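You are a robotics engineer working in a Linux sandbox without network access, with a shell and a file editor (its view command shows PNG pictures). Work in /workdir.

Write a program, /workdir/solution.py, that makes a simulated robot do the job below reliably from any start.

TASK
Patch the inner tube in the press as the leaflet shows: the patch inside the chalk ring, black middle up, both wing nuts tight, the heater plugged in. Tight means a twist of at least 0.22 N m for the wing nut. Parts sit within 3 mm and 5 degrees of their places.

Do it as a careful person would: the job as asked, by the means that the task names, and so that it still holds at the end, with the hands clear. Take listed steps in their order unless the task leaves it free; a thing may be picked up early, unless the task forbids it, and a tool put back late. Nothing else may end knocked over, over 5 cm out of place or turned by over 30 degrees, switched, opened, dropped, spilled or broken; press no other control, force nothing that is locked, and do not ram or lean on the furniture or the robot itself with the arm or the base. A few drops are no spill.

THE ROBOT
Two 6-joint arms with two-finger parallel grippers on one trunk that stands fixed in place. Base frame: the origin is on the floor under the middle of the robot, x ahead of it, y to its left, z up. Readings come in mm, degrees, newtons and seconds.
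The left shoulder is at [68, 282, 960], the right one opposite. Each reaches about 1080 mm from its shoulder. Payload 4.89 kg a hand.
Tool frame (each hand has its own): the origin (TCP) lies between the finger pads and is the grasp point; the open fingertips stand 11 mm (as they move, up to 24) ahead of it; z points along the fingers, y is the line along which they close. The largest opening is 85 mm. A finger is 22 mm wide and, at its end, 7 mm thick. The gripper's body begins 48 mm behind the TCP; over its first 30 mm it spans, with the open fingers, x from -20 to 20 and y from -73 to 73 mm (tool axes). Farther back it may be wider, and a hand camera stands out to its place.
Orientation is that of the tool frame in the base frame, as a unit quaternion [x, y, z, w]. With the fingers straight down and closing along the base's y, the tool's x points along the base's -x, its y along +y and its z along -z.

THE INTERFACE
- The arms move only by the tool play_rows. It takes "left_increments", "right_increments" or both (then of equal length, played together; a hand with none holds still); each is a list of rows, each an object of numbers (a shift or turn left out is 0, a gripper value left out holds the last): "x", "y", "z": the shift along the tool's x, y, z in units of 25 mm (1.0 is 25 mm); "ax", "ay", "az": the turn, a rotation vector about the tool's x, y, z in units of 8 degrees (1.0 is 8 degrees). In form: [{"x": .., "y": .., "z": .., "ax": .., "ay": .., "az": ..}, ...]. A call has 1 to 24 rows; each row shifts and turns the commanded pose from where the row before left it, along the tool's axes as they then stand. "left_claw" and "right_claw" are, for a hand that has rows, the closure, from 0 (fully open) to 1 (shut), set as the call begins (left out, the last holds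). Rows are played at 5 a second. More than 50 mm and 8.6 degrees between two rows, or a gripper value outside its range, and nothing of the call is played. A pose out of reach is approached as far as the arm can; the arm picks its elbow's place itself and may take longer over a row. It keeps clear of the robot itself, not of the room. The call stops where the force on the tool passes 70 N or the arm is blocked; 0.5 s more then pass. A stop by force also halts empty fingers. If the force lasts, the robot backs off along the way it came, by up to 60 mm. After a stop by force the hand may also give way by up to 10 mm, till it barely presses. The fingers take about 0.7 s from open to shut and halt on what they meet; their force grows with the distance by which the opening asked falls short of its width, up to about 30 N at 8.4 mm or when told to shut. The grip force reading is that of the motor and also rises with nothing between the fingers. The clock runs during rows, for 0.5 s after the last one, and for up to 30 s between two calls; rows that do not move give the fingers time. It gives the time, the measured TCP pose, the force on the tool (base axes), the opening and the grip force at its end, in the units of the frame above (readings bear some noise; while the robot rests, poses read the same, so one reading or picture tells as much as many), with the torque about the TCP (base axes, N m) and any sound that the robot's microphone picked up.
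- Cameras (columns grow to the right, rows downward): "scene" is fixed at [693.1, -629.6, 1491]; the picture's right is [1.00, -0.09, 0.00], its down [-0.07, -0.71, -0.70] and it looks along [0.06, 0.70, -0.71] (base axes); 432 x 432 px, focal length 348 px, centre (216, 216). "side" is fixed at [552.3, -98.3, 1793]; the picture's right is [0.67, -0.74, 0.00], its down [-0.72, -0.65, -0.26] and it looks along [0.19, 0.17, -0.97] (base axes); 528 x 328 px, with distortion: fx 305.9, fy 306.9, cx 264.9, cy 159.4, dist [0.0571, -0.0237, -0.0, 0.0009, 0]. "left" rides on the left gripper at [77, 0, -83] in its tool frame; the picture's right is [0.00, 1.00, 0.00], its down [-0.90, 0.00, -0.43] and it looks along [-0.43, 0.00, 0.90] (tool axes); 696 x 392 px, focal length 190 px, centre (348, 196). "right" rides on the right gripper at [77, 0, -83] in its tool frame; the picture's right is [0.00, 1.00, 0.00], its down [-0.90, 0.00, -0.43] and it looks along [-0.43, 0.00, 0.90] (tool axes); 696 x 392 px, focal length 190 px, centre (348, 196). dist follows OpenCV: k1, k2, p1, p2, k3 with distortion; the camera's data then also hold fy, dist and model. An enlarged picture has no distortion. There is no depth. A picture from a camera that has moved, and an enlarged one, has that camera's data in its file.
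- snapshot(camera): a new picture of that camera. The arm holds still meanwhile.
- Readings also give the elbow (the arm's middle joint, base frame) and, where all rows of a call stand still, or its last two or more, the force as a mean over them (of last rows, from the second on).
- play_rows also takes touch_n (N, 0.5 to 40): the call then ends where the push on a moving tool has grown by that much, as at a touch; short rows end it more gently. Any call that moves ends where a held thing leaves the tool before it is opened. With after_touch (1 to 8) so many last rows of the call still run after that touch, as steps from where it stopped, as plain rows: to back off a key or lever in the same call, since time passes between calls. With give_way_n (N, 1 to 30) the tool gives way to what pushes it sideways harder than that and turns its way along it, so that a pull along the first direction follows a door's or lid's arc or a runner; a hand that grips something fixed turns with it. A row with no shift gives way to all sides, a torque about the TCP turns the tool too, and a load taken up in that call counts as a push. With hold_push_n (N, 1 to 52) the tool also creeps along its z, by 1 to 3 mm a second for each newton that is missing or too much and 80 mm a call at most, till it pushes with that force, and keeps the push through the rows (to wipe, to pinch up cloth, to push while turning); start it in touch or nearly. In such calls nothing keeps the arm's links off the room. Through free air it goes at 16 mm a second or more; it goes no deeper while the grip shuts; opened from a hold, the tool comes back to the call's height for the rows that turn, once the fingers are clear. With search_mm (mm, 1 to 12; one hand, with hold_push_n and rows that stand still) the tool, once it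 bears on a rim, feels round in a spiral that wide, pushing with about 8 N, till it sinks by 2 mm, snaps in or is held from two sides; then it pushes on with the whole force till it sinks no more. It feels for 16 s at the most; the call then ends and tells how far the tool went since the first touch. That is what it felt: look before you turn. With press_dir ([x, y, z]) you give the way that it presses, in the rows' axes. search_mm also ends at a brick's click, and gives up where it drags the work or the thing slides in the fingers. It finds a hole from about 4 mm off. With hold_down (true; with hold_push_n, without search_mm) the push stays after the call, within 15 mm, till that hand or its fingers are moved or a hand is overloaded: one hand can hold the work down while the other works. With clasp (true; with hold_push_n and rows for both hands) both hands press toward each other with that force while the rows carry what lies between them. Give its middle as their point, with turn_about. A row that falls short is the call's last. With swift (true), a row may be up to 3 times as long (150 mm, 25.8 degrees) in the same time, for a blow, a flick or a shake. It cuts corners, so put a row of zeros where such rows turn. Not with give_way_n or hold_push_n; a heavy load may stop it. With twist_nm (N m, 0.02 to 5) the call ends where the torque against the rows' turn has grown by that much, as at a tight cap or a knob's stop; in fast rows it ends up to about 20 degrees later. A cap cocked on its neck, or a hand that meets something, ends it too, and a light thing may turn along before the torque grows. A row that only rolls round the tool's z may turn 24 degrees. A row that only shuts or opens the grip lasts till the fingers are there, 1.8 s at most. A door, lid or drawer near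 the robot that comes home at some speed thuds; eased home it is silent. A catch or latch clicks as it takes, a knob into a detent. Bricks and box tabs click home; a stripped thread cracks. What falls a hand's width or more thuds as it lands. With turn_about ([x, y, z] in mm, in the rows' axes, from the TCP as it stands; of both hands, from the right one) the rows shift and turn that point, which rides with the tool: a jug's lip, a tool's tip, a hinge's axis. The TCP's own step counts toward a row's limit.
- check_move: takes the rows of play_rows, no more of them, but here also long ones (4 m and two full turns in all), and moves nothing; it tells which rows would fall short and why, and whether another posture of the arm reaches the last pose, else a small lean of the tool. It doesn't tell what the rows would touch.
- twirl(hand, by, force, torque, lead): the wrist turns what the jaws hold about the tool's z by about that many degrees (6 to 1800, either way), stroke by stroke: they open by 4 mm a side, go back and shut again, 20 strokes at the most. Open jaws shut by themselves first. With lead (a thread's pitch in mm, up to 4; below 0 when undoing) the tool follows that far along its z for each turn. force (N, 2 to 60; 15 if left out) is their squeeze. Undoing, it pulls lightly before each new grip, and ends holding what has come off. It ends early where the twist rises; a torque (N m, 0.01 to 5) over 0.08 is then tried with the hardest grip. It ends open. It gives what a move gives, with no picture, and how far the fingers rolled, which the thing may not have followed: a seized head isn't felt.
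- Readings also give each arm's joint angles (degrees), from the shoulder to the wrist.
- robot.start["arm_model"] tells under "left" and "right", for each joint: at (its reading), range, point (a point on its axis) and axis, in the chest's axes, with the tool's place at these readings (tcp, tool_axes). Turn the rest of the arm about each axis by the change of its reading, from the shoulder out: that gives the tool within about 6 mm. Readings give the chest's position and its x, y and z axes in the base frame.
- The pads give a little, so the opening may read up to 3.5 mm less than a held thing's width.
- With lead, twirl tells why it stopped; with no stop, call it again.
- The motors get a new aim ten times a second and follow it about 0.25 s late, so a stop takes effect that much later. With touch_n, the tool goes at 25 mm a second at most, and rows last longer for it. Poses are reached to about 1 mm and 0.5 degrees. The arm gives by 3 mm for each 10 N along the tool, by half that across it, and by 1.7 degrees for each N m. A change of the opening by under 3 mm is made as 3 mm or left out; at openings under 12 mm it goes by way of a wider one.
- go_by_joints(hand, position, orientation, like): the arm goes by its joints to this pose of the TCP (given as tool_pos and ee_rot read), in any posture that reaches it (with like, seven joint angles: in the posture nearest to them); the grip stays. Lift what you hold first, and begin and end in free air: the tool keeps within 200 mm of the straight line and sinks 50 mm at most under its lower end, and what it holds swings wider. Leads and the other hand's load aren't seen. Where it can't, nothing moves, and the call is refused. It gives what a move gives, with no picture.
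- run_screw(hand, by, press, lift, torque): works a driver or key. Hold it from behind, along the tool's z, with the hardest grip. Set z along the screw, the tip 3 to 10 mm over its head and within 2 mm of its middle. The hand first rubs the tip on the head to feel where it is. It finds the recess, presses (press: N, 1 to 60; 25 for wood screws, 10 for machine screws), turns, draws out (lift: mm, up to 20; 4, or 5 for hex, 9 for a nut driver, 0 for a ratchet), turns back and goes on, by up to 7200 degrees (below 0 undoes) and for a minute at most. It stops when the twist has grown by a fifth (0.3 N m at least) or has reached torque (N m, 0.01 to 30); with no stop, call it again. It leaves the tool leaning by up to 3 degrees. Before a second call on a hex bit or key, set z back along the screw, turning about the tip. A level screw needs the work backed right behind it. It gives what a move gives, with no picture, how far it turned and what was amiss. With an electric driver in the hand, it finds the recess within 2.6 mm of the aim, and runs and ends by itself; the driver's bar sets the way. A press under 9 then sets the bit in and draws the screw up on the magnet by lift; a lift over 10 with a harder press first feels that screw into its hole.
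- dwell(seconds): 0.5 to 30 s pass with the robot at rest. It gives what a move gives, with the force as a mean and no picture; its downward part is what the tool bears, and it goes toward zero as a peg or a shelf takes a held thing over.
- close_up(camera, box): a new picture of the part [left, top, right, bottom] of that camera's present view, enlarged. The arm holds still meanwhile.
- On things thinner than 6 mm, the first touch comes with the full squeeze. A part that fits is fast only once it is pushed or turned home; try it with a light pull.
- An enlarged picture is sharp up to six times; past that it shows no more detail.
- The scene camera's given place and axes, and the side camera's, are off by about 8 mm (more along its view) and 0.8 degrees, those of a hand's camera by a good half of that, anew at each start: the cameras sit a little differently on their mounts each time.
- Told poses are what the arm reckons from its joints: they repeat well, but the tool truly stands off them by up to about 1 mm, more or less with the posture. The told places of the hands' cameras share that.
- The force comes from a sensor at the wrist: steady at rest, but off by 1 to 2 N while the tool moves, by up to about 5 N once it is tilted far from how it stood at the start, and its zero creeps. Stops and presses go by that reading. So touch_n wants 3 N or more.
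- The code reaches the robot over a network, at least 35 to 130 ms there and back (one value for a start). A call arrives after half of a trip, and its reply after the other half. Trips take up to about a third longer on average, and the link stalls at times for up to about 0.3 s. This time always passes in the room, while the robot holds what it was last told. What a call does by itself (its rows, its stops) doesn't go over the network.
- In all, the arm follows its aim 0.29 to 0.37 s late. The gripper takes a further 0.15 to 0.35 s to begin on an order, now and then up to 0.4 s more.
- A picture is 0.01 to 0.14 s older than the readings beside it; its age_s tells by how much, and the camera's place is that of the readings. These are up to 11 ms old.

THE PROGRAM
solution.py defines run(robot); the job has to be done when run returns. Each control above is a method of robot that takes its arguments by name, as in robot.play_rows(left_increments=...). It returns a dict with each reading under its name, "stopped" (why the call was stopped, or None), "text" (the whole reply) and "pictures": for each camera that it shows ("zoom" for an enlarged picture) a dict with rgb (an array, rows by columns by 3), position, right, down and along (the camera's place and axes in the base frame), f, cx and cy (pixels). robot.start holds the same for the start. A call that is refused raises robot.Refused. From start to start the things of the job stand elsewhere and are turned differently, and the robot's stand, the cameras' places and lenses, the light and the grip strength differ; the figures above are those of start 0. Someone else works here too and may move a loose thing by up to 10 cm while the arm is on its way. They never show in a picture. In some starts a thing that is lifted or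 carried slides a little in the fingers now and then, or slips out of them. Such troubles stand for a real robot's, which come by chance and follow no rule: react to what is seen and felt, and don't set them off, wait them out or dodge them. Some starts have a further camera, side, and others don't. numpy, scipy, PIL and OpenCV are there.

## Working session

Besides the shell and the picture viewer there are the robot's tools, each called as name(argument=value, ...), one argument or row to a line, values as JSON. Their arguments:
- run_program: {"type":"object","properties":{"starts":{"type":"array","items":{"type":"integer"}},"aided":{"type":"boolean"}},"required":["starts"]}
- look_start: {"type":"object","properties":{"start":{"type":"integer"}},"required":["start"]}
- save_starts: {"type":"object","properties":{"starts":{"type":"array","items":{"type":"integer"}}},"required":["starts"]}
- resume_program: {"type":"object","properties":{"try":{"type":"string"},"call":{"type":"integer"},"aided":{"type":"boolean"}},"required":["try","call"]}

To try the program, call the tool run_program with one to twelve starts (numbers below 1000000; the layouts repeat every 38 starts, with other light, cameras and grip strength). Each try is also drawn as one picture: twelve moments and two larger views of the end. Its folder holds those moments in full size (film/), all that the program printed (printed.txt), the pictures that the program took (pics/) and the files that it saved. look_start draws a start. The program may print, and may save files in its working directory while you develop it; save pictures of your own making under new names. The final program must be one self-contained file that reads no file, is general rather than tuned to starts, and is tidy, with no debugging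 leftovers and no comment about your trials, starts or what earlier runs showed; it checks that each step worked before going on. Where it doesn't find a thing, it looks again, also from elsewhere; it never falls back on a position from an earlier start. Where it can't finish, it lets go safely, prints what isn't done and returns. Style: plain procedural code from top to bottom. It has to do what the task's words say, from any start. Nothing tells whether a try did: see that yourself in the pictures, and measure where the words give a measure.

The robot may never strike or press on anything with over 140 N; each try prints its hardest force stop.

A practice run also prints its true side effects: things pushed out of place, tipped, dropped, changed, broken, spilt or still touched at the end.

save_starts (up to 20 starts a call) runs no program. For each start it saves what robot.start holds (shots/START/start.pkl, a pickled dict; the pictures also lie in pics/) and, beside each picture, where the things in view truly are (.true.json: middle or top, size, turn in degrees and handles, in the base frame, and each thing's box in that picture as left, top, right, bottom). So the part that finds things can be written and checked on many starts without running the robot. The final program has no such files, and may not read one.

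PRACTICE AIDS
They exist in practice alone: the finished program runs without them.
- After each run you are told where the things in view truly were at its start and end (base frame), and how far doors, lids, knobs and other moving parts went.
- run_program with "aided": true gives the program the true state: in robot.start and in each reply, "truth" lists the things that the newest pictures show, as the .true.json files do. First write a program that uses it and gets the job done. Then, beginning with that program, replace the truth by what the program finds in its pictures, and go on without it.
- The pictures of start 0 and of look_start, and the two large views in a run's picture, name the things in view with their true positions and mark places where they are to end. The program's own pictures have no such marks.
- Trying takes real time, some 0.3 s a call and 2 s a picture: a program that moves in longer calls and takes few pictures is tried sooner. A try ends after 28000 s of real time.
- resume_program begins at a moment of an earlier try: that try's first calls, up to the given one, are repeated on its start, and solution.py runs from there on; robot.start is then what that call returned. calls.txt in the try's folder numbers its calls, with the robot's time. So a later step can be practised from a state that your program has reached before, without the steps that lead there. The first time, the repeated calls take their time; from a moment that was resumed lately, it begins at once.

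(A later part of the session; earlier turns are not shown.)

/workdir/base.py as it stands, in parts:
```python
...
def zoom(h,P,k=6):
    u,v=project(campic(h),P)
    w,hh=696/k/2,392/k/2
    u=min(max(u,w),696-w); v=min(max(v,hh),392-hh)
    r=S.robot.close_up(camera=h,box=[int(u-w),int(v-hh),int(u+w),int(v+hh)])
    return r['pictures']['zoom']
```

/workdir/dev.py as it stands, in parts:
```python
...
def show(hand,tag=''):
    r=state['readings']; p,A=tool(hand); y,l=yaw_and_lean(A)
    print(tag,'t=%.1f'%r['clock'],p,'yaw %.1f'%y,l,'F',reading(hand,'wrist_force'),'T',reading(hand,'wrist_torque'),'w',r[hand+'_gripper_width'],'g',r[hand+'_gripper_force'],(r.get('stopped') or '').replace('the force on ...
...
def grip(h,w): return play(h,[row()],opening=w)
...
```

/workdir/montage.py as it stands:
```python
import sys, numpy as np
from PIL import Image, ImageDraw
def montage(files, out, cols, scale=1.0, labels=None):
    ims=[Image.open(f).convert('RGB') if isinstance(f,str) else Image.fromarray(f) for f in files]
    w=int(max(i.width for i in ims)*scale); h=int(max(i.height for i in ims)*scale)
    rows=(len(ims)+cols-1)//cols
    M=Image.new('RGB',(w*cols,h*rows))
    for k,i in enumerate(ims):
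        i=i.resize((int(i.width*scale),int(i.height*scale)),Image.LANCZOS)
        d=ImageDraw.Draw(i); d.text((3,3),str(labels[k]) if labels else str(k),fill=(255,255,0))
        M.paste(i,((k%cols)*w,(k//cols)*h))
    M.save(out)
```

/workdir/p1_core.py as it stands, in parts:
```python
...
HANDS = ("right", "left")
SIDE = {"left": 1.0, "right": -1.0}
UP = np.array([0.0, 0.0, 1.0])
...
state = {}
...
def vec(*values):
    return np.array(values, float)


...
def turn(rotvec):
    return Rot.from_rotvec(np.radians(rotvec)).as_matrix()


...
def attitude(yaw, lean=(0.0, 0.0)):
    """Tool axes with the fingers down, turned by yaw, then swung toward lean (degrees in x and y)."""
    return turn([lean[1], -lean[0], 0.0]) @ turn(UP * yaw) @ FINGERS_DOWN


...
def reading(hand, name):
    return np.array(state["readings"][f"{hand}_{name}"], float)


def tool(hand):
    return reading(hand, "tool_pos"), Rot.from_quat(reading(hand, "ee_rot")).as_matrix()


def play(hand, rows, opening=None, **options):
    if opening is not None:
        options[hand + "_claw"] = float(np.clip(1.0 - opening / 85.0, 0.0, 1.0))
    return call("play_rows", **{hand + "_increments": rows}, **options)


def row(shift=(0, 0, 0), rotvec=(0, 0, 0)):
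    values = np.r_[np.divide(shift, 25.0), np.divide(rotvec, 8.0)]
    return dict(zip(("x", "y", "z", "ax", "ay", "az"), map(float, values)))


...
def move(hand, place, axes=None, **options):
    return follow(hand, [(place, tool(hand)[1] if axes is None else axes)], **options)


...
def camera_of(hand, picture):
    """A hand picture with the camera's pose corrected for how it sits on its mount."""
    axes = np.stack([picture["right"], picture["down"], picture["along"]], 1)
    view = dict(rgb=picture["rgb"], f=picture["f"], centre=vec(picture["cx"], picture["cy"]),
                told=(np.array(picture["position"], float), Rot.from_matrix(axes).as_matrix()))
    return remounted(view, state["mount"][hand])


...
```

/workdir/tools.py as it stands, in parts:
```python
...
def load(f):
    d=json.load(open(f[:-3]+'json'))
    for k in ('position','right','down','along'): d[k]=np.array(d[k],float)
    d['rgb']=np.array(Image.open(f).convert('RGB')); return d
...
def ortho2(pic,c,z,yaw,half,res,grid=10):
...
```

```bash
cd /workdir; head -9 runs/011_start28/printed.txt; ls runs/011_start28/film runs/011_start28/pics | tr '\n' ' '
```

```text
touch t=98.5 [636.2  35.1 860.8] yaw 0.2 [-0.12  0.23] F [-0.3 -0.3  0.6] T [ 0.03 -0.02 -0.01] w 16.8 g 31.8 stopped in row 5 (right hand): touch
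push t=100.0 [636.2  35.1 860.8] yaw 0.1 [-0.11  0.23] F [-1.4 -1.2  6.7] T [ 0.01  0.04 -0.01] w 16.8 g 32.0 
turn t=102.3 [635.9  35.  860.3] yaw -147.4 [-0.17  0.19] F [-1.2 -1.   3.8] T [ 0.07 -0.06  0.03] w 16.8 g 31.4 
open t=104.2 [635.9  35.1 860.3] yaw -147.4 [-0.17  0.19] F [-0.3 -0.2 -0.4] T [ 0.03 -0.05  0.  ] w 49.9 g 0.0 
[([636.0, 35.0, 844.0], -147.0, 0)]
shut t=107.8 [636.   34.7 858.9] yaw 32.5 [-0.14  0.08] F [-0.2 -0.4 -0.1] T [-0.04 -0.05  0.  ] w 16.8 g 31.3 
turn t=110.4 [636.1  35.2 858.2] yaw -147.6 [0.11 0.03] F [-1.6 -0.6  3.8] T [-0.05 -0.05  0.03] w 16.8 g 31.3 
open t=112.3 [636.1  35.2 858.2] yaw -147.6 [0.11 0.03] F [-0.6 -0.3 -0.2] T [ 0.04 -0.09 -0.01] w 49.9 g 0.2 
shut t=116.3 [636.2  35.1 856.5] yaw 32.5 [-0.06  0.22] F [ 0.  -0.6  0.3] T [-0.03 -0.06 -0.01] w 16.8 g 31.9 
runs/011_start28/film: 00_0s.png 01_17s.png 02_28s.png 03_45s.png 04_66s.png 05_85s.png 06_96s.png 07_110s.png 08_128s.png 09_146s.png 10_154s.png 11_188s.png  runs/011_start28/pics: 093_zoom.json 093_zoom.png 099_scene.json 099_scene.png 110_scene.json 110_scene.png 121_scene.json 121_scene.png 132_scene.json 132_scene.png 137_scene.json 137_scene.png 
```

View /workdir/runs/011_start28/film.png

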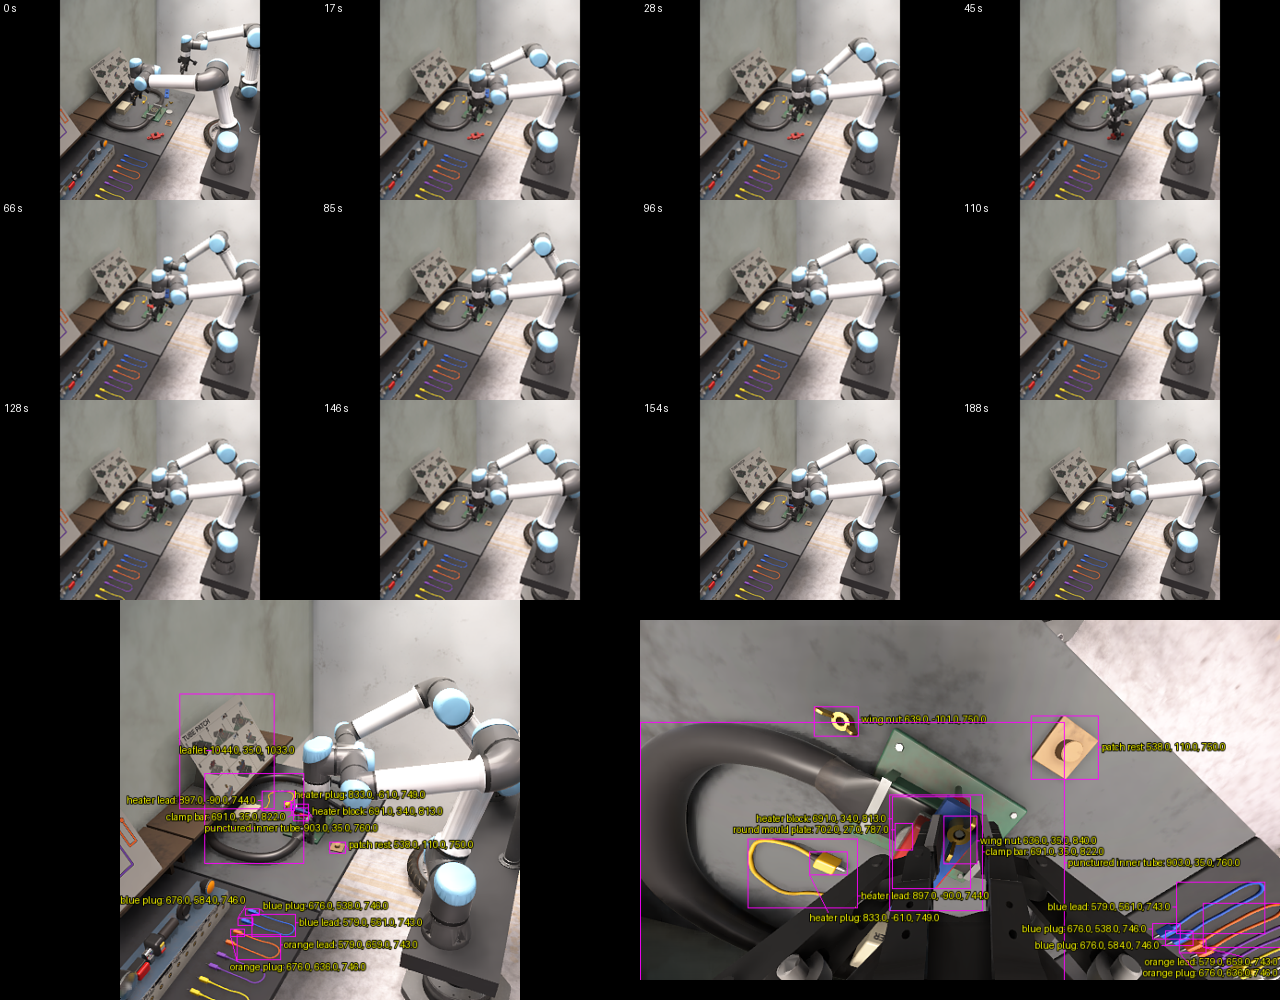

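```bash
cd /workdir; cat >> dev.py <<'EOF'
def resume(robot):
    state.update(robot=robot, readings=dict(robot.start), shoulder={h:vec(60,420*SIDE[h],960) for h in HANDS},
      mount={h:np.zeros(6) for h in HANDS}, camera={h:dict(f=189.5,centre=vec(348,196),place=vec(76.7,0,-82.6),axes=np.array([[0,1,0],[-0.902,0,-0.431],[-0.431,0,0.902]]).T) for h in HANDS})
def tr(cam='right',names=('plate','nut','patch','bar')):
    r=state['robot'].snapshot(camera=cam)['truth']
    print('   ',[(t['name'][-5:],*[int(v) for v in t['centre']],int(t['yaw']),t['tilt']) for t in r if any(n in t['name'] for n in names) and t['centre'][2]>775 and 'yaw' in t])
EOF
cat > exp.py <<'EOF'
def run(robot):
    resume(robot)
    h='right'
    p,A=tool(h)
    move(h,p-UP*12,touch_n=4,step=1.5); show(h,'touch')
    z=tool(h)[0][2]-1
    for k in range(16):
        q=tool(h)[0]
        if k<11:
            r=play(h,[row((0,0,0.078),(0,0,22.5))]*8,twist_nm=0.1)
            if k%3==0: show(h,'turn')
        else:
            r=play(h,[row((0,0,0.026),(0,0,7.5))]*24,twist_nm=0.08); show(h,'turn')
        z-=0.625
        if r['stopped']: break
        grip(h,50)
        if k%3==0: tr()
        play(h,[row(rotvec=(0,0,-22.5))]*8)
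        move(h,vec(636,35,z+0.5),attitude(32))
        grip(h,0)
    show(h,'stop'); tr()
    for k in range(12):
        r=play(h,[row((0,0,0.0),(0,0,3))]+[row()]*2); show(h,'step'); 
        if 'sound' in r: print(r['sound'])
        if reading(h,'wrist_torque')[2]>0.45: break
    grip(h,50); move(h,tool(h)[0]+UP*40); tr()
EOF
cat p1_core.py p2_press.py dev.py exp.py > solution.py
```

```text
(no output)
```

resume_program(
  try="010_start28",
  call=76,
  aided=true,
)

```text
start 28: the program ran to its end; ended at 283 s after 93 calls; force stops 0; side effects: none; picture: runs/012_start28/film.png
truly, at the start (base frame, mm): rubber patch middle [538.0, 110.0, 761.0], turned -87.0 degrees; round mould plate middle [587.0, -30.0, 744.0], turned -20.0 degrees; heater block middle [567.0, 292.0, 762.0], turned -45.0 degrees; clamp bar middle [703.0, -272.0, 745.0], turned 19.0 degrees; wing nut middle [618.0, -151.0, 750.0], turned 5.0 degrees; wing nut middle [639.0, -101.0, 750.0], turned -95.0 degrees; heater plug middle [833.0, -61.0, 749.0], turned 84.0 degrees; blue plug middle [676.0, 538.0, 746.0], turned -90.0 degrees; patch rest middle [538.0, 110.0, 750.0], turned -87.0 degrees; blue plug middle [676.0, 584.0, 746.0], turned -90.0 degrees; blue lead middle [579.0, 561.0, 743.0]; orange plug middle [676.0, 636.0, 746.0], turned -90.0 degrees
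truly, at the end (base frame, mm): round mould plate middle [692.0, 35.0, 788.0], turned -20.0 degrees; heater block middle [690.0, 34.0, 814.0], turned -90.0 degrees; clamp bar middle [689.0, 35.0, 823.0], turned 90.0 degrees; wing nut middle [636.0, 35.0, 836.0], turned -59.0 degrees; wing nut middle [639.0, -101.0, 750.0], turned -95.0 degrees; heater plug middle [833.0, -61.0, 749.0], turned 84.0 degrees; patch rest middle [538.0, 110.0, 750.0], turned -87.0 degrees; punctured inner tube middle [903.0, 35.0, 760.0]; heater lead middle [897.0, -90.0, 744.0]; blue lead middle [579.0, 561.0, 743.0]; blue plug middle [676.0, 538.0, 746.0], turned -90.0 degrees; orange lead middle [579.0, 659.0, 743.0]; leaflet middle [1044.0, 35.0, 1033.0], turned -90.0 degrees; blue plug middle [676.0, 584.0, 746.0], turned -90.0 degrees; orange plug middle [676.0, 636.0, 746.0], turned -90.0 degrees
  0.1] T [-0.03 -0.01  0.03] w 16.8 g 31.5 
    [('plate', 691, 35, 787, -20, 0), ('p bar', 690, 35, 822, 90, 0), ('g nut', 636, 35, 838, 36, 0)]
turn t=221.1 [636.   35.1 852.4] yaw -147.6 [-0.33 -0.1 ] F [-1.   2.7 -0.1] T [-0.04 -0.01  0.04] w 16.8 g 31.8 
turn t=237.1 [635.9  35.1 851.6] yaw -147.6 [0.08 0.14] F [-0.8  3.1  0.3] T [-0.04  0.01  0.04] w 16.8 g 31.9 
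    [('plate', 691, 34, 787, -20, 1), ('p bar', 689, 35, 822, 90, 1), ('g nut', 636, 35, 836, -141, 0)]
turn t=253.0 [636.3  35.1 851.3] yaw -147.6 [-0.03  0.11] F [-0.4  2.8 -0.5] T [0.02 0.03 0.04] w 16.8 g 31.6 
turn t=265.0 [636.3  34.9 851. ] yaw -32.2 [-0.14 -0.08] F [-0.3  0.2  0.1] T [ 0.03  0.08 -0.04] w 16.8 g 31.8 stopped in row 10 (right hand): the torque grew by the amount asked
stop t=265.0 [636.3  34.9 851. ] yaw -32.2 [-0.14 -0.08] F [-0.3  0.2  0.1] T [ 0.03  0.08 -0.04] w 16.8 g 31.8 stopped in row 10 (right hand): the torque grew by the amount asked
    [('plate', 692, 35, 788, -20, 3), ('p bar', 689, 35, 823, 90, 3), ('g nut', 636, 35, 836, -24, 0)]
step t=266.3 [636.3  34.9 851. ] yaw -35.1 [-0.14 -0.07] F [-0.2  0.7  0.2] T [-0.02  0.02  0.04] w 16.8 g 31.8 
step t=267.6 [636.3  34.9 851. ] yaw -37.8 [-0.25 -0.03] F [-0.5 -0.1 -0.1] T [ 0.02 -0.02  0.04] w 16.8 g 32.1 
step t=268.9 [636.3  34.9 851. ] yaw -40.9 [-0.25 -0.03] F [-0.4 -0.1 -0.4] T [ 0.01 -0.01  0.05] w 16.8 g 31.4 
step t=270.2 [636.3  34.8 851. ] yaw -43.8 [-0.15 -0.06] F [ 1.   0.7 -0.3] T [-0.08  0.04  0.04] w 16.8 g 31.8 
step t=271.5 [636.3  34.8 851. ] yaw -46.8 [-0.15 -0.06] F [-0.7  0.2 -0.1] T [-0.03  0.    0.04] w 16.8 g 31.8 
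step t=272.8 [636.3  34.8 851. ] yaw -49.9 [-0.1   0.05] F [ 1.   0.3 -0.4] T [-0.07  0.02  0.06] w 16.8 g 31.6 
step t=274.1 [636.2  34.8 851. ] yaw -53.0 [-0.1   0.05] F [ 0.7  0.5 -0.3] T [-0.12  0.05  0.06] w 16.8 g 31.7 
step t=275.4 [636.2  34.8 850.9] yaw -55.9 [-0.1   0.05] F [ 0.  -0.1  0.1] T [-0.02  0.01  0.04] w 16.8 g 31.6 
step t=276.6 [636.2  34.7 850.9] yaw -59.0 [-0.04  0.16] F [0.6 0.5 0.1] T [-0.1   0.04  0.06] w 16.8 g 31.8 
step t=277.9 [636.2  34.7 850.9] yaw -62.0 [-0.1   0.06] F [0.9 0.8 0. ] T [-0.08  0.01  0.06] w 16.8 g 32.0 
step t=279.2 [636.3  34.8 850.9] yaw -65.0 [-0.29  0.18] F [0.5 0.2 0. ] T [-0.06  0.09  0.06] w 16.8 g 31.4 
step t=280.5 [636.2  34.8 850.9] yaw -68.2 [-0.35  0.1 ] F [ 0.   0.  -0.3] T [-0.03  0.01  0.05] w 16.8 g 31.8 
    [('plate', 692, 35, 788, -20, 3), ('p bar', 689, 35, 823, 90, 4), ('g nut', 636, 35, 836, -59, 0)]
```

```bash
cd /workdir; d=$(ls -d runs/* | tail -1); tail -1 $d/calls.txt; head -12 $d/printed.txt
```

```text
169 282.7 s snapshot
touch t=98.5 [636.3  35.2 860.7] yaw 0.2 [-0.12  0.23] F [-0.3 -0.3  0.6] T [ 0.03 -0.02 -0.01] w 16.8 g 31.8 stopped in row 5 (right hand): touch
turn t=101.8 [636.1  35.  860.2] yaw -147.4 [-0.35  0.38] F [-1.4  2.8 -0.1] T [-0.09 -0.18  0.02] w 16.8 g 31.6 
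    [('plate', 691, 35, 787, -20, 0), ('p bar', 690, 35, 822, 90, 0), ('g nut', 636, 35, 844, -148, 0)]
turn t=132.5 [636.1  35.1 857.5] yaw -147.8 [-0.17  0.19] F [-1.6  2.8  0.1] T [-0.05 -0.09  0.03] w 16.8 g 32.2 
    [('plate', 691, 35, 787, -20, 0), ('p bar', 690, 35, 822, 90, 0), ('g nut', 636, 35, 842, 34, 0)]
turn t=165.4 [636.  35. 856.] yaw -147.6 [-0.22 -0.06] F [-2.2  5.1 -0.2] T [ 0.   -0.07  0.02] w 16.8 g 31.4 
    [('plate', 691, 35, 787, -20, 0), ('p bar', 690, 35, 822, 90, 0), ('g nut', 636, 35, 840, -145, 0)]
turn t=195.6 [636.1  35.1 853.7] yaw -147.7 [ 0.03 -0.11] F [-0.8  2.8  0.1] T [-0.03 -0.01  0.03] w 16.8 g 31.5 
    [('plate', 691, 35, 787, -20, 0), ('p bar', 690, 35, 822, 90, 0), ('g nut', 636, 35, 838, 36, 0)]
turn t=221.1 [636.   35.1 852.4] yaw -147.6 [-0.33 -0.1 ] F [-1.   2.7 -0.1] T [-0.04 -0.01  0.04] w 16.8 g 31.8 
turn t=237.1 [635.9  35.1 851.6] yaw -147.6 [0.08 0.14] F [-0.8  3.1  0.3] T [-0.04  0.01  0.04] w 16.8 g 31.9 
    [('plate', 691, 34, 787, -20, 1), ('p bar', 689, 35, 822, 90, 1), ('g nut', 636, 35, 836, -141, 0)]
```

```bash
cd /workdir
grep -n -A3 "221.1" runs/012_start28/calls.txt; python3 - <<'EOF'
from tools import *
exec(open('p1_core.py').read()+open('p2_press.py').read())
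state['mount']={'right':vec(4.42,0.29,-13.5,-0.19,-0.66,0.26)}
ims=[]
for f in sorted(glob.glob('runs/007_start4/pics/*zoom.png'))[2:3]+['runs/006_start4/v03.png']:
    p=load(f); v=camera_of('right',p); p['position']=v['place']; p['right'],p['down'],p['along']=v['axes'].T
    print(p['position'])
    for z in (758,749): ims.append(ortho2(p,(777,-107),z,85,(40,20),0.1,5))
montage(ims,'m1.png',2)
EOF
```

```text
137:137 221.1 s play_rows
138-138 222.7 s play_rows
139-139 225.0 s play_rows
140-140 225.9 s play_rows
[ 670.64532823  -71.42773727 1041.47222946]
[551.58171694  40.99467024 990.58948979]
```

View /workdir/m1.png

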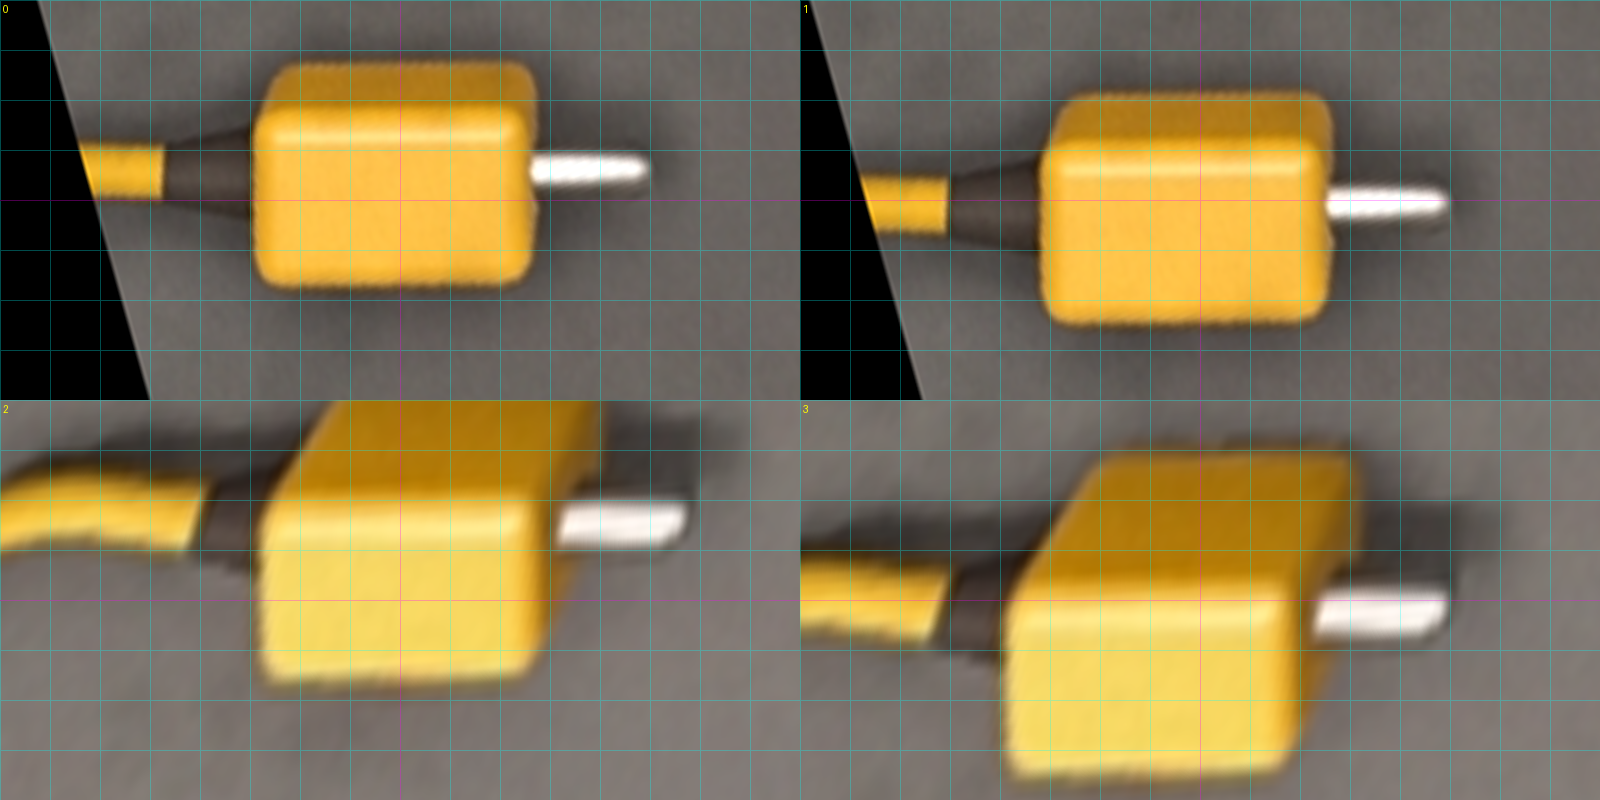

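```bash
cd /workdir && ls && cat p1_core.py
```

```text
ba0.py
base.py
dev.py
exp.py
m1.png
m2.png
m3.png
montage.py
p1_core.py
p2_press.py
pics
runs
shots
solution.py
start0
t_cal.py
t_cal2.py
tools.py
import cv2
import numpy as np
from scipy.optimize import least_squares
from scipy.spatial.transform import Rotation as Rot

HANDS = ("right", "left")
SIDE = {"left": 1.0, "right": -1.0}
UP = np.array([0.0, 0.0, 1.0])
FINGERS_DOWN = np.diag([-1.0, 1.0, -1.0])

state = {}


class Trouble(Exception):
    """A step could not be done."""


def vec(*values):
    return np.array(values, float)


def unit(v):
    return v / np.linalg.norm(v)


def wrap(angle, period=360.0):
    return (angle + period / 2) % period - period / 2


def heading(angle):
    return vec(np.cos(np.radians(angle)), np.sin(np.radians(angle)), 0.0)


def bearing(v):
    return float(np.degrees(np.arctan2(v[1], v[0])))


def turn(rotvec):
    return Rot.from_rotvec(np.radians(rotvec)).as_matrix()


# ---------------------------------------------------------------- arms

def attitude(yaw, lean=(0.0, 0.0)):
    """Tool axes with the fingers down, turned by yaw, then swung toward lean (degrees in x and y)."""
    return turn([lean[1], -lean[0], 0.0]) @ turn(UP * yaw) @ FINGERS_DOWN


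def yaw_and_lean(axes):
    z = axes[:, 2]
    flat = np.hypot(z[0], z[1])
    lean = z[:2] / max(flat, 1e-9) * np.degrees(np.arctan2(flat, -z[2]))
    return bearing(-(turn([-lean[1], lean[0], 0.0]) @ axes)[:, 0]), lean


def shoulder(hand):
    return state["shoulder"][hand]


def arm_plane(hand, place, axes):
    """Bearing of the arm's plane, and the millimetres of reach to spare at a tool pose."""
    wrist = place - 242.0 * axes[:, 2] - shoulder(hand)
    angle = bearing(wrist) + SIDE[hand] * np.degrees(np.arcsin(min(134.0 / np.hypot(*wrist[:2]), 1.0)))
    joint = wrist - 100.0 * unit(np.cross(axes[:, 2], heading(angle + 90)))
    return angle, 817.0 - np.hypot(joint @ heading(angle), joint[2])


def spare_reach(hand, place, axes):
    return arm_plane(hand, place, axes)[1]


def wrist_roll(hand, place, axes):
    return wrap(yaw_and_lean(axes)[0] - arm_plane(hand, place, axes)[0])


def call(name, **arguments):
    reply = getattr(state["robot"], name)(**arguments)
    state["readings"].update(reply)
    return reply


def reading(hand, name):
    return np.array(state["readings"][f"{hand}_{name}"], float)


def tool(hand):
    return reading(hand, "tool_pos"), Rot.from_quat(reading(hand, "ee_rot")).as_matrix()


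def play(hand, rows, opening=None, **options):
    if opening is not None:
        options[hand + "_claw"] = float(np.clip(1.0 - opening / 85.0, 0.0, 1.0))
    return call("play_rows", **{hand + "_increments": rows}, **options)


def row(shift=(0, 0, 0), rotvec=(0, 0, 0)):
    values = np.r_[np.divide(shift, 25.0), np.divide(rotvec, 8.0)]
    return dict(zip(("x", "y", "z", "ax", "ay", "az"), map(float, values)))


def rows_through(hand, poses, step=45.0, swing=8.0):
    """Rows from the present pose through the given ones, turning the way the wrist's range allows."""
    def describe(place, axes):
        roll = wrist_roll(hand, place, axes)
        return np.r_[place, arm_plane(hand, place, axes)[0] + roll, yaw_and_lean(axes)[1]]

    place, axes = tool(hand)
    start, rows = describe(place, axes), []
    for pose in poses:
        change = describe(*pose) - start
        count = int(max(1, np.ceil(np.linalg.norm(change[:3]) / step),
                        np.ceil((abs(change[3]) + np.linalg.norm(change[4:])) / swing)))
        for k in range(1, count + 1):
            at = start + change * k / count
            next_axes = attitude(at[3], at[4:])
            rows.append(row(axes.T @ (at[:3] - place), Rot.from_matrix(axes.T @ next_axes).as_rotvec(degrees=True)))
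            place, axes = at[:3], next_axes
        start = start + change
    return rows


def follow(hand, poses, opening=None, step=45.0, rest=0, **options):
    """Move through the poses; returns why the arm stopped early, or None."""
    rows = rows_through(hand, poses, step) + [row()] * rest
    for first in range(0, len(rows), 24):
        stopped = play(hand, rows[first:first + 24], opening, **options)["stopped"]
        if stopped:
            return stopped
    return None


def move(hand, place, axes=None, **options):
    return follow(hand, [(place, tool(hand)[1] if axes is None else axes)], **options)


# ---------------------------------------------------------------- cameras

def camera_of(hand, picture):
    """A hand picture with the camera's pose corrected for how it sits on its mount."""
    axes = np.stack([picture["right"], picture["down"], picture["along"]], 1)
    view = dict(rgb=picture["rgb"], f=picture["f"], centre=vec(picture["cx"], picture["cy"]),
                told=(np.array(picture["position"], float), Rot.from_matrix(axes).as_matrix()))
    return remounted(view, state["mount"][hand])


def remounted(view, mount):
    place, axes = view["told"]
    return dict(view, place=place + axes @ mount[:3], axes=axes @ turn(mount[3:6]))


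def project(view, points):
    local = (points - view["place"]) @ view["axes"]
    return view["centre"] + view["f"] * local[..., :2] / np.maximum(local[..., 2:], 1.0)


def sample(image, pixels, outside=cv2.BORDER_CONSTANT):
    pixels = np.clip(pixels - 0.5, -9999, 9999).astype(np.float32)
    return cv2.remap(image, pixels[..., 0], pixels[..., 1], cv2.INTER_LINEAR, borderMode=outside)


def top_view(view, middle, half, grain):
    """The picture as a map of the level plane through middle; rows run along x, columns along y."""
    half = np.broadcast_to(half, 2)
    xs, ys = (middle[k] + np.arange(-half[k], half[k] + grain / 2, grain) for k in (0, 1))
    points = np.stack(np.broadcast_arrays(xs[:, None], ys[None, :], middle[2]), -1)
    return sample(view["rgb"].astype(np.float32), project(view, points)), points


def ring_points(radius, count=48, start=0.0, stop=360.0):
    angles = np.radians(np.linspace(start, stop, count, endpoint=False))
    return radius * np.stack([np.cos(angles), np.sin(angles), 0 * angles], -1)


def look(hand, points, most=6.0):
    """An enlarged picture that takes in the given points."""
    place, axes = tool(hand)
    mount = state["camera"][hand]
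    whole = remounted(dict(mount, told=(place + axes @ mount["place"], axes @ mount["axes"])), state["mount"][hand])
    pixels = project(whole, np.reshape(points, (-1, 3)))
    frame = 2 * mount["centre"]
    low, high = np.clip(pixels.min(0), 0, frame), np.clip(pixels.max(0), 0, frame)
    half = frame / 2 * np.clip(((high - low + 4) / frame).max(), 1 / most, 0.9)
    middle = np.clip((low + high) / 2, half, frame - half)
    box = [int(round(v)) for v in np.r_[middle - half, middle + half]]
    return camera_of(hand, call("close_up", camera=hand, box=box)["pictures"]["zoom"])


def begin(robot):
    state.update(robot=robot, readings=dict(robot.start), shoulder={}, camera={},
                 mount={hand: np.zeros(6) for hand in HANDS})
    for hand in HANDS:
        state["shoulder"][hand] = np.add(robot.start["chest position"], robot.start["arm_model"][hand]["point"][0])
        place, axes = tool(hand)
        view = camera_of(hand, robot.start["pictures"][hand])
        state["camera"][hand] = dict(f=view["f"], centre=view["centre"],
                                     place=axes.T @ (view["place"] - place), axes=axes.T @ view["axes"])
```

```bash
cd /workdir && cat p2_press.py && echo ------- && cat dev.py && echo ------- && cat exp.py && echo ---- && cat tools.py montage.py
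```

```text
# ---------------------------------------------------------------- the press

RING_RADIUS = 23.3
BOLTS = np.array([[x, y, -25.2] for x in (-61.0, 61.0) for y in (-76.0, 76.0)])


def bright_lines(image, width):
    grey = cv2.GaussianBlur(image.mean(2), (0, 0), 0.7)
    return cv2.morphologyEx(grey, cv2.MORPH_TOPHAT, cv2.getStructuringElement(cv2.MORPH_ELLIPSE, (width, width)))


def find_ring(view, near, half):
    """Middle and apparent radius of the chalk ring on the level plane through near, or None."""
    image, points = top_view(view, near, np.add(half, 32), 1.0)
    lines = np.sqrt(bright_lines(image, 7))
    distance = np.hypot(*np.mgrid[-32:33, -32:33])
    best = (0.0, None, None)
    for radius in RING_RADIUS + np.arange(-2, 2.1):
        pattern = np.exp(-(distance - radius) ** 2 / 2.5).astype(np.float32)
        match = cv2.matchTemplate(lines, pattern, cv2.TM_CCOEFF_NORMED)
        i, j = np.unravel_index(match.argmax(), match.shape)
        if match[i, j] > best[0]:
            best = (match[i, j], points[i + 32, j + 32], radius)
    score, middle, radius = best
    if score < 0.45:
        return None
    grey, spokes, steps = view["rgb"].astype(np.float32).mean(2), ring_points(1.0, 90), np.arange(-3, 3.01, 0.2)
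    for _ in range(3):
        profile = sample(grey, project(view, middle + spokes[:, None] * (radius + steps)[:, None]))
        ground = np.maximum(profile[:, :2].mean(1), profile[:, -2:].mean(1))[:, None]
        weight = np.maximum(profile - (ground + profile.max(1, keepdims=True)) / 2, 0)
        clear = weight.sum(1) > 0.4 * np.median(weight.sum(1))
        offsets = (weight @ steps)[clear] / weight.sum(1)[clear]
        terms = np.c_[spokes[clear, :2], np.ones(clear.sum())]
        change = least_squares(lambda c: terms @ c - offsets, np.zeros(3), loss="cauchy", f_scale=0.15).x
        middle, radius = middle + vec(*change[:2], 0), radius + change[2]
    return middle, radius


def find_bolt(view, near):
    """Middle of a bright bolt head on the press's base, or None."""
    image, points = top_view(view, near, 11, 0.25)
    grey = cv2.GaussianBlur(image.min(2), (0, 0), 1.5)
    ground, peak = np.median(grey), np.percentile(grey[16:-16, 16:-16], 94)
    count, labels, stats, middles = cv2.connectedComponentsWithStats((grey > (ground + peak) / 2).astype(np.uint8))
    for k in range(1, count):
        left, top, width, height, area = stats[k]
        inside = min(left, top) > 0 and max(left + width, top + height) < len(grey)
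        if inside and peak > ground + 15 and 400 < area < 1700 and area > 0.6 * max(width, height) ** 2:
            return points[labels == k].mean(0)
    return None


def press_marks(view, near, yaw, half=25):
    """The ring's middle and the bolt heads in a picture, as (point on the press, pixel) pairs."""
    ring = find_ring(view, near, half)
    if ring is None:
        return []
    marks = [(np.zeros(3), project(view, ring[0]))]
    middle = view["place"] + (ring[0] - view["place"]) * RING_RADIUS / ring[1]
    for bolt in BOLTS:
        found = find_bolt(view, middle + turn(UP * yaw) @ bolt)
        if found is not None:
            marks.append((bolt, project(view, found)))
    return marks


def calibrate(hand, near, yaw=0.0):
    """Look at the press from five wrist poses; solve for the camera's seat and the press's place."""
    away = (near - shoulder(hand)) * [1, 1, 0]
    ahead, across = unit(away), np.cross(UP, unit(away))
    spot = near - ahead * max(np.linalg.norm(away) - 810.0, 0.0) + UP * 170.0
    facing = bearing(ahead) + SIDE[hand] * 9.0
    poses = [(spot, attitude(facing)),
             (spot, attitude(facing + 80)),
             (spot - 50 * across, attitude(facing, 25 * across[:2])),
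             (spot + 50 * across, attitude(facing, -25 * across[:2])),
             (spot, attitude(facing - 80))]
    seen = []
    for pose in poses:
        follow(hand, [pose], rest=3)
        view = look(hand, near + BOLTS * 1.35)
        marks = press_marks(view, near, yaw, 40)
        if marks:
            seen.append((view, np.array([m[0] for m in marks]), np.array([m[1] for m in marks])))

    def misfit(x):
        errors = [project(remounted(view, x[:6]), x[6:9] + points @ turn(UP * x[9]).T) - pixels
                  for view, points, pixels in seen]
        return np.r_[np.concatenate(errors).ravel(), x[:3] / 50, x[3:6] / 5]

    solution = least_squares(misfit, np.r_[state["mount"][hand], near, yaw], loss="cauchy", f_scale=0.5)
    state["mount"][hand] = solution.x[:6]
    print(hand, 'calib', [len(s[1]) for s in seen], solution.x.round(2), np.abs(solution.fun).max().round(2))
    return solution.x[6:9], solution.x[9]
-------

np.set_printoptions(precision=2,suppress=True,linewidth=200)
def truth_of(name):
    out=[]
    for cam in ('scene','side','right','left'):
        out=[t for t in state['robot'].snapshot(camera=cam)['truth'] if name in t['name']]
        if out: return out
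    return out
def show(hand,tag=''):
    r=state['readings']; p,A=tool(hand); y,l=yaw_and_lean(A)
    print(tag,'t=%.1f'%r['clock'],p,'yaw %.1f'%y,l,'F',reading(hand,'wrist_force'),'T',reading(hand,'wrist_torque'),'w',r[hand+'_gripper_width'],'g',r[hand+'_gripper_force'],(r.get('stopped') or '').replace('the force on the tool changed by as much as was asked','touch').split('; the commanded')[0])
def tip(w): return float(np.interp(w,[0,18,40,55,85],[23.8,24.1,22.3,20.0,10.8]))
def fine(h,p,A,tol=0.4,n=4,**k):
    for i in range(n):
        move(h,p,A,**k)
        q,B=tool(h)
        if np.linalg.norm(q-p)<tol and Rot.from_matrix(A.T@B).magnitude()<0.005: break
def grip(h,w): return play(h,[row()],opening=w)
def over(h,p,A,z=930,**k):
    q,B=tool(h)
    r=follow(h,[(vec(q[0],q[1],max(z,q[2])),B),(vec(p[0],p[1],z),A),(p,A)],**k)
    if r: show(h,'OVER')
    return r
def hand_pic(h,k=3):
    p,A=tool(h); return look(h,p+A@vec(0,0,20),k)

def near_press(): print([ (t['name'][-6:],t['centre'],t.get('yaw'),t.get('tilt')) for t in state['readings']['truth'] if abs(t['centre'][0]-690)<70 and abs(t['centre'][1]-35)<30])
def resume(robot):
    state.update(robot=robot, readings=dict(robot.start), shoulder={h:vec(60,420*SIDE[h],960) for h in HANDS},
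      mount={h:np.zeros(6) for h in HANDS}, camera={h:dict(f=189.5,centre=vec(348,196),place=vec(76.7,0,-82.6),axes=np.array([[0,1,0],[-0.902,0,-0.431],[-0.431,0,0.902]]).T) for h in HANDS})
def tr(cam='right',names=('plate','nut','patch','bar')):
    r=state['robot'].snapshot(camera=cam)['truth']
    print('   ',[(t['name'][-5:],*[int(v) for v in t['centre']],int(t['yaw']),t['tilt']) for t in r if any(n in t['name'] for n in names) and t['centre'][2]>775 and 'yaw' in t])
-------
def run(robot):
    resume(robot)
    h='right'
    p,A=tool(h)
    move(h,p-UP*12,touch_n=4,step=1.5); show(h,'touch')
    z=tool(h)[0][2]-1
    for k in range(16):
        q=tool(h)[0]
        if k<11:
            r=play(h,[row((0,0,0.078),(0,0,22.5))]*8,twist_nm=0.1)
            if k%3==0: show(h,'turn')
        else:
            r=play(h,[row((0,0,0.026),(0,0,7.5))]*24,twist_nm=0.08); show(h,'turn')
        z-=0.625
        if r['stopped']: break
        grip(h,50)
        if k%3==0: tr()
        play(h,[row(rotvec=(0,0,-22.5))]*8)
        move(h,vec(636,35,z+0.5),attitude(32))
        grip(h,0)
    show(h,'stop'); tr()
    for k in range(12):
        r=play(h,[row((0,0,0.0),(0,0,3))]+[row()]*2); show(h,'step'); 
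        if 'sound' in r: print(r['sound'])
        if reading(h,'wrist_torque')[2]>0.45: break
    grip(h,50); move(h,tool(h)[0]+UP*40); tr()
----
import numpy as np, cv2, json, glob, pickle
from PIL import Image
from montage import montage
def load(f):
    d=json.load(open(f[:-3]+'json'))
    for k in ('position','right','down','along'): d[k]=np.array(d[k],float)
    d['rgb']=np.array(Image.open(f).convert('RGB')); return d
def proj(pic,P):
    d=np.asarray(P,float)-pic['position']; z=d@pic['along']
    x,y=d@pic['right']/z,d@pic['down']/z
    if 'dist' in pic:
        k=pic['dist'];r2=x*x+y*y;s=1+k[0]*r2+k[1]*r2*r2+k[4]*r2**3
        x,y=x*s+2*k[2]*x*y+k[3]*(r2+2*x*x),y*s+k[2]*(r2+2*y*y)+2*k[3]*x*y
    return np.stack([pic['cx']+pic['f']*x,pic['cy']+pic.get('fy',pic['f'])*y],-1)
def ortho(pic,c,z,half,res):
    hx,hy=(half,half) if np.isscalar(half) else half
    xs=c[0]+np.arange(hx,-hx,-res); ys=c[1]+np.arange(hy,-hy,-res)
    X,Y=np.meshgrid(xs,ys,indexing='ij')
    uv=proj(pic,np.stack([X,Y,np.full_like(X,z)],-1)).astype(np.float32)
    return cv2.remap(pic['rgb'],uv[...,0]-0.5,uv[...,1]-0.5,cv2.INTER_LINEAR),X,Y
def truth(i):
    th={}
    for f in glob.glob(f'shots/{i}/pics/*.true.json'):
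        for t in json.load(open(f))['things']: th[(t['name'],tuple(t['centre']))]=t
    return list(th.values())
def ortho2(pic,c,z,yaw,half,res,grid=10):
    a=np.radians(yaw); e1=np.array([np.cos(a),np.sin(a)]); e2=np.array([-np.sin(a),np.cos(a)])
    us=np.arange(-half[0],half[0],res); vs=np.arange(half[1],-half[1],-res)
    U,V=np.meshgrid(us,vs)
    P=np.stack([c[0]+U*e1[0]+V*e2[0],c[1]+U*e1[1]+V*e2[1],np.full_like(U,z)],-1)
    uv=proj(pic,P).astype(np.float32)
    im=cv2.remap(pic['rgb'],uv[...,0]-0.5,uv[...,1]-0.5,cv2.INTER_CUBIC)
    if grid:
        o=im.copy()
        for g in range(-200,201,grid):
            x=int(round((g+half[0])/res)); y=int(round((half[1]-g)/res))
            cv2.line(o,(x,0),(x,im.shape[0]),(0,255,255) if g else (255,0,255),1); cv2.line(o,(0,y),(im.shape[1],y),(0,255,255) if g else (255,0,255),1)
        im=cv2.addWeighted(im,0.7,o,0.3,0)
    return im
import sys, numpy as np
from PIL import Image, ImageDraw
def montage(files, out, cols, scale=1.0, labels=None):
    ims=[Image.open(f).convert('RGB') if isinstance(f,str) else Image.fromarray(f) for f in files]
    w=int(max(i.width for i in ims)*scale); h=int(max(i.height for i in ims)*scale)
    rows=(len(ims)+cols-1)//cols
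    M=Image.new('RGB',(w*cols,h*rows))
    for k,i in enumerate(ims):
        i=i.resize((int(i.width*scale),int(i.height*scale)),Image.LANCZOS)
        d=ImageDraw.Draw(i); d.text((3,3),str(labels[k]) if labels else str(k),fill=(255,255,0))
        M.paste(i,((k%cols)*w,(k//cols)*h))
    M.save(out)
```

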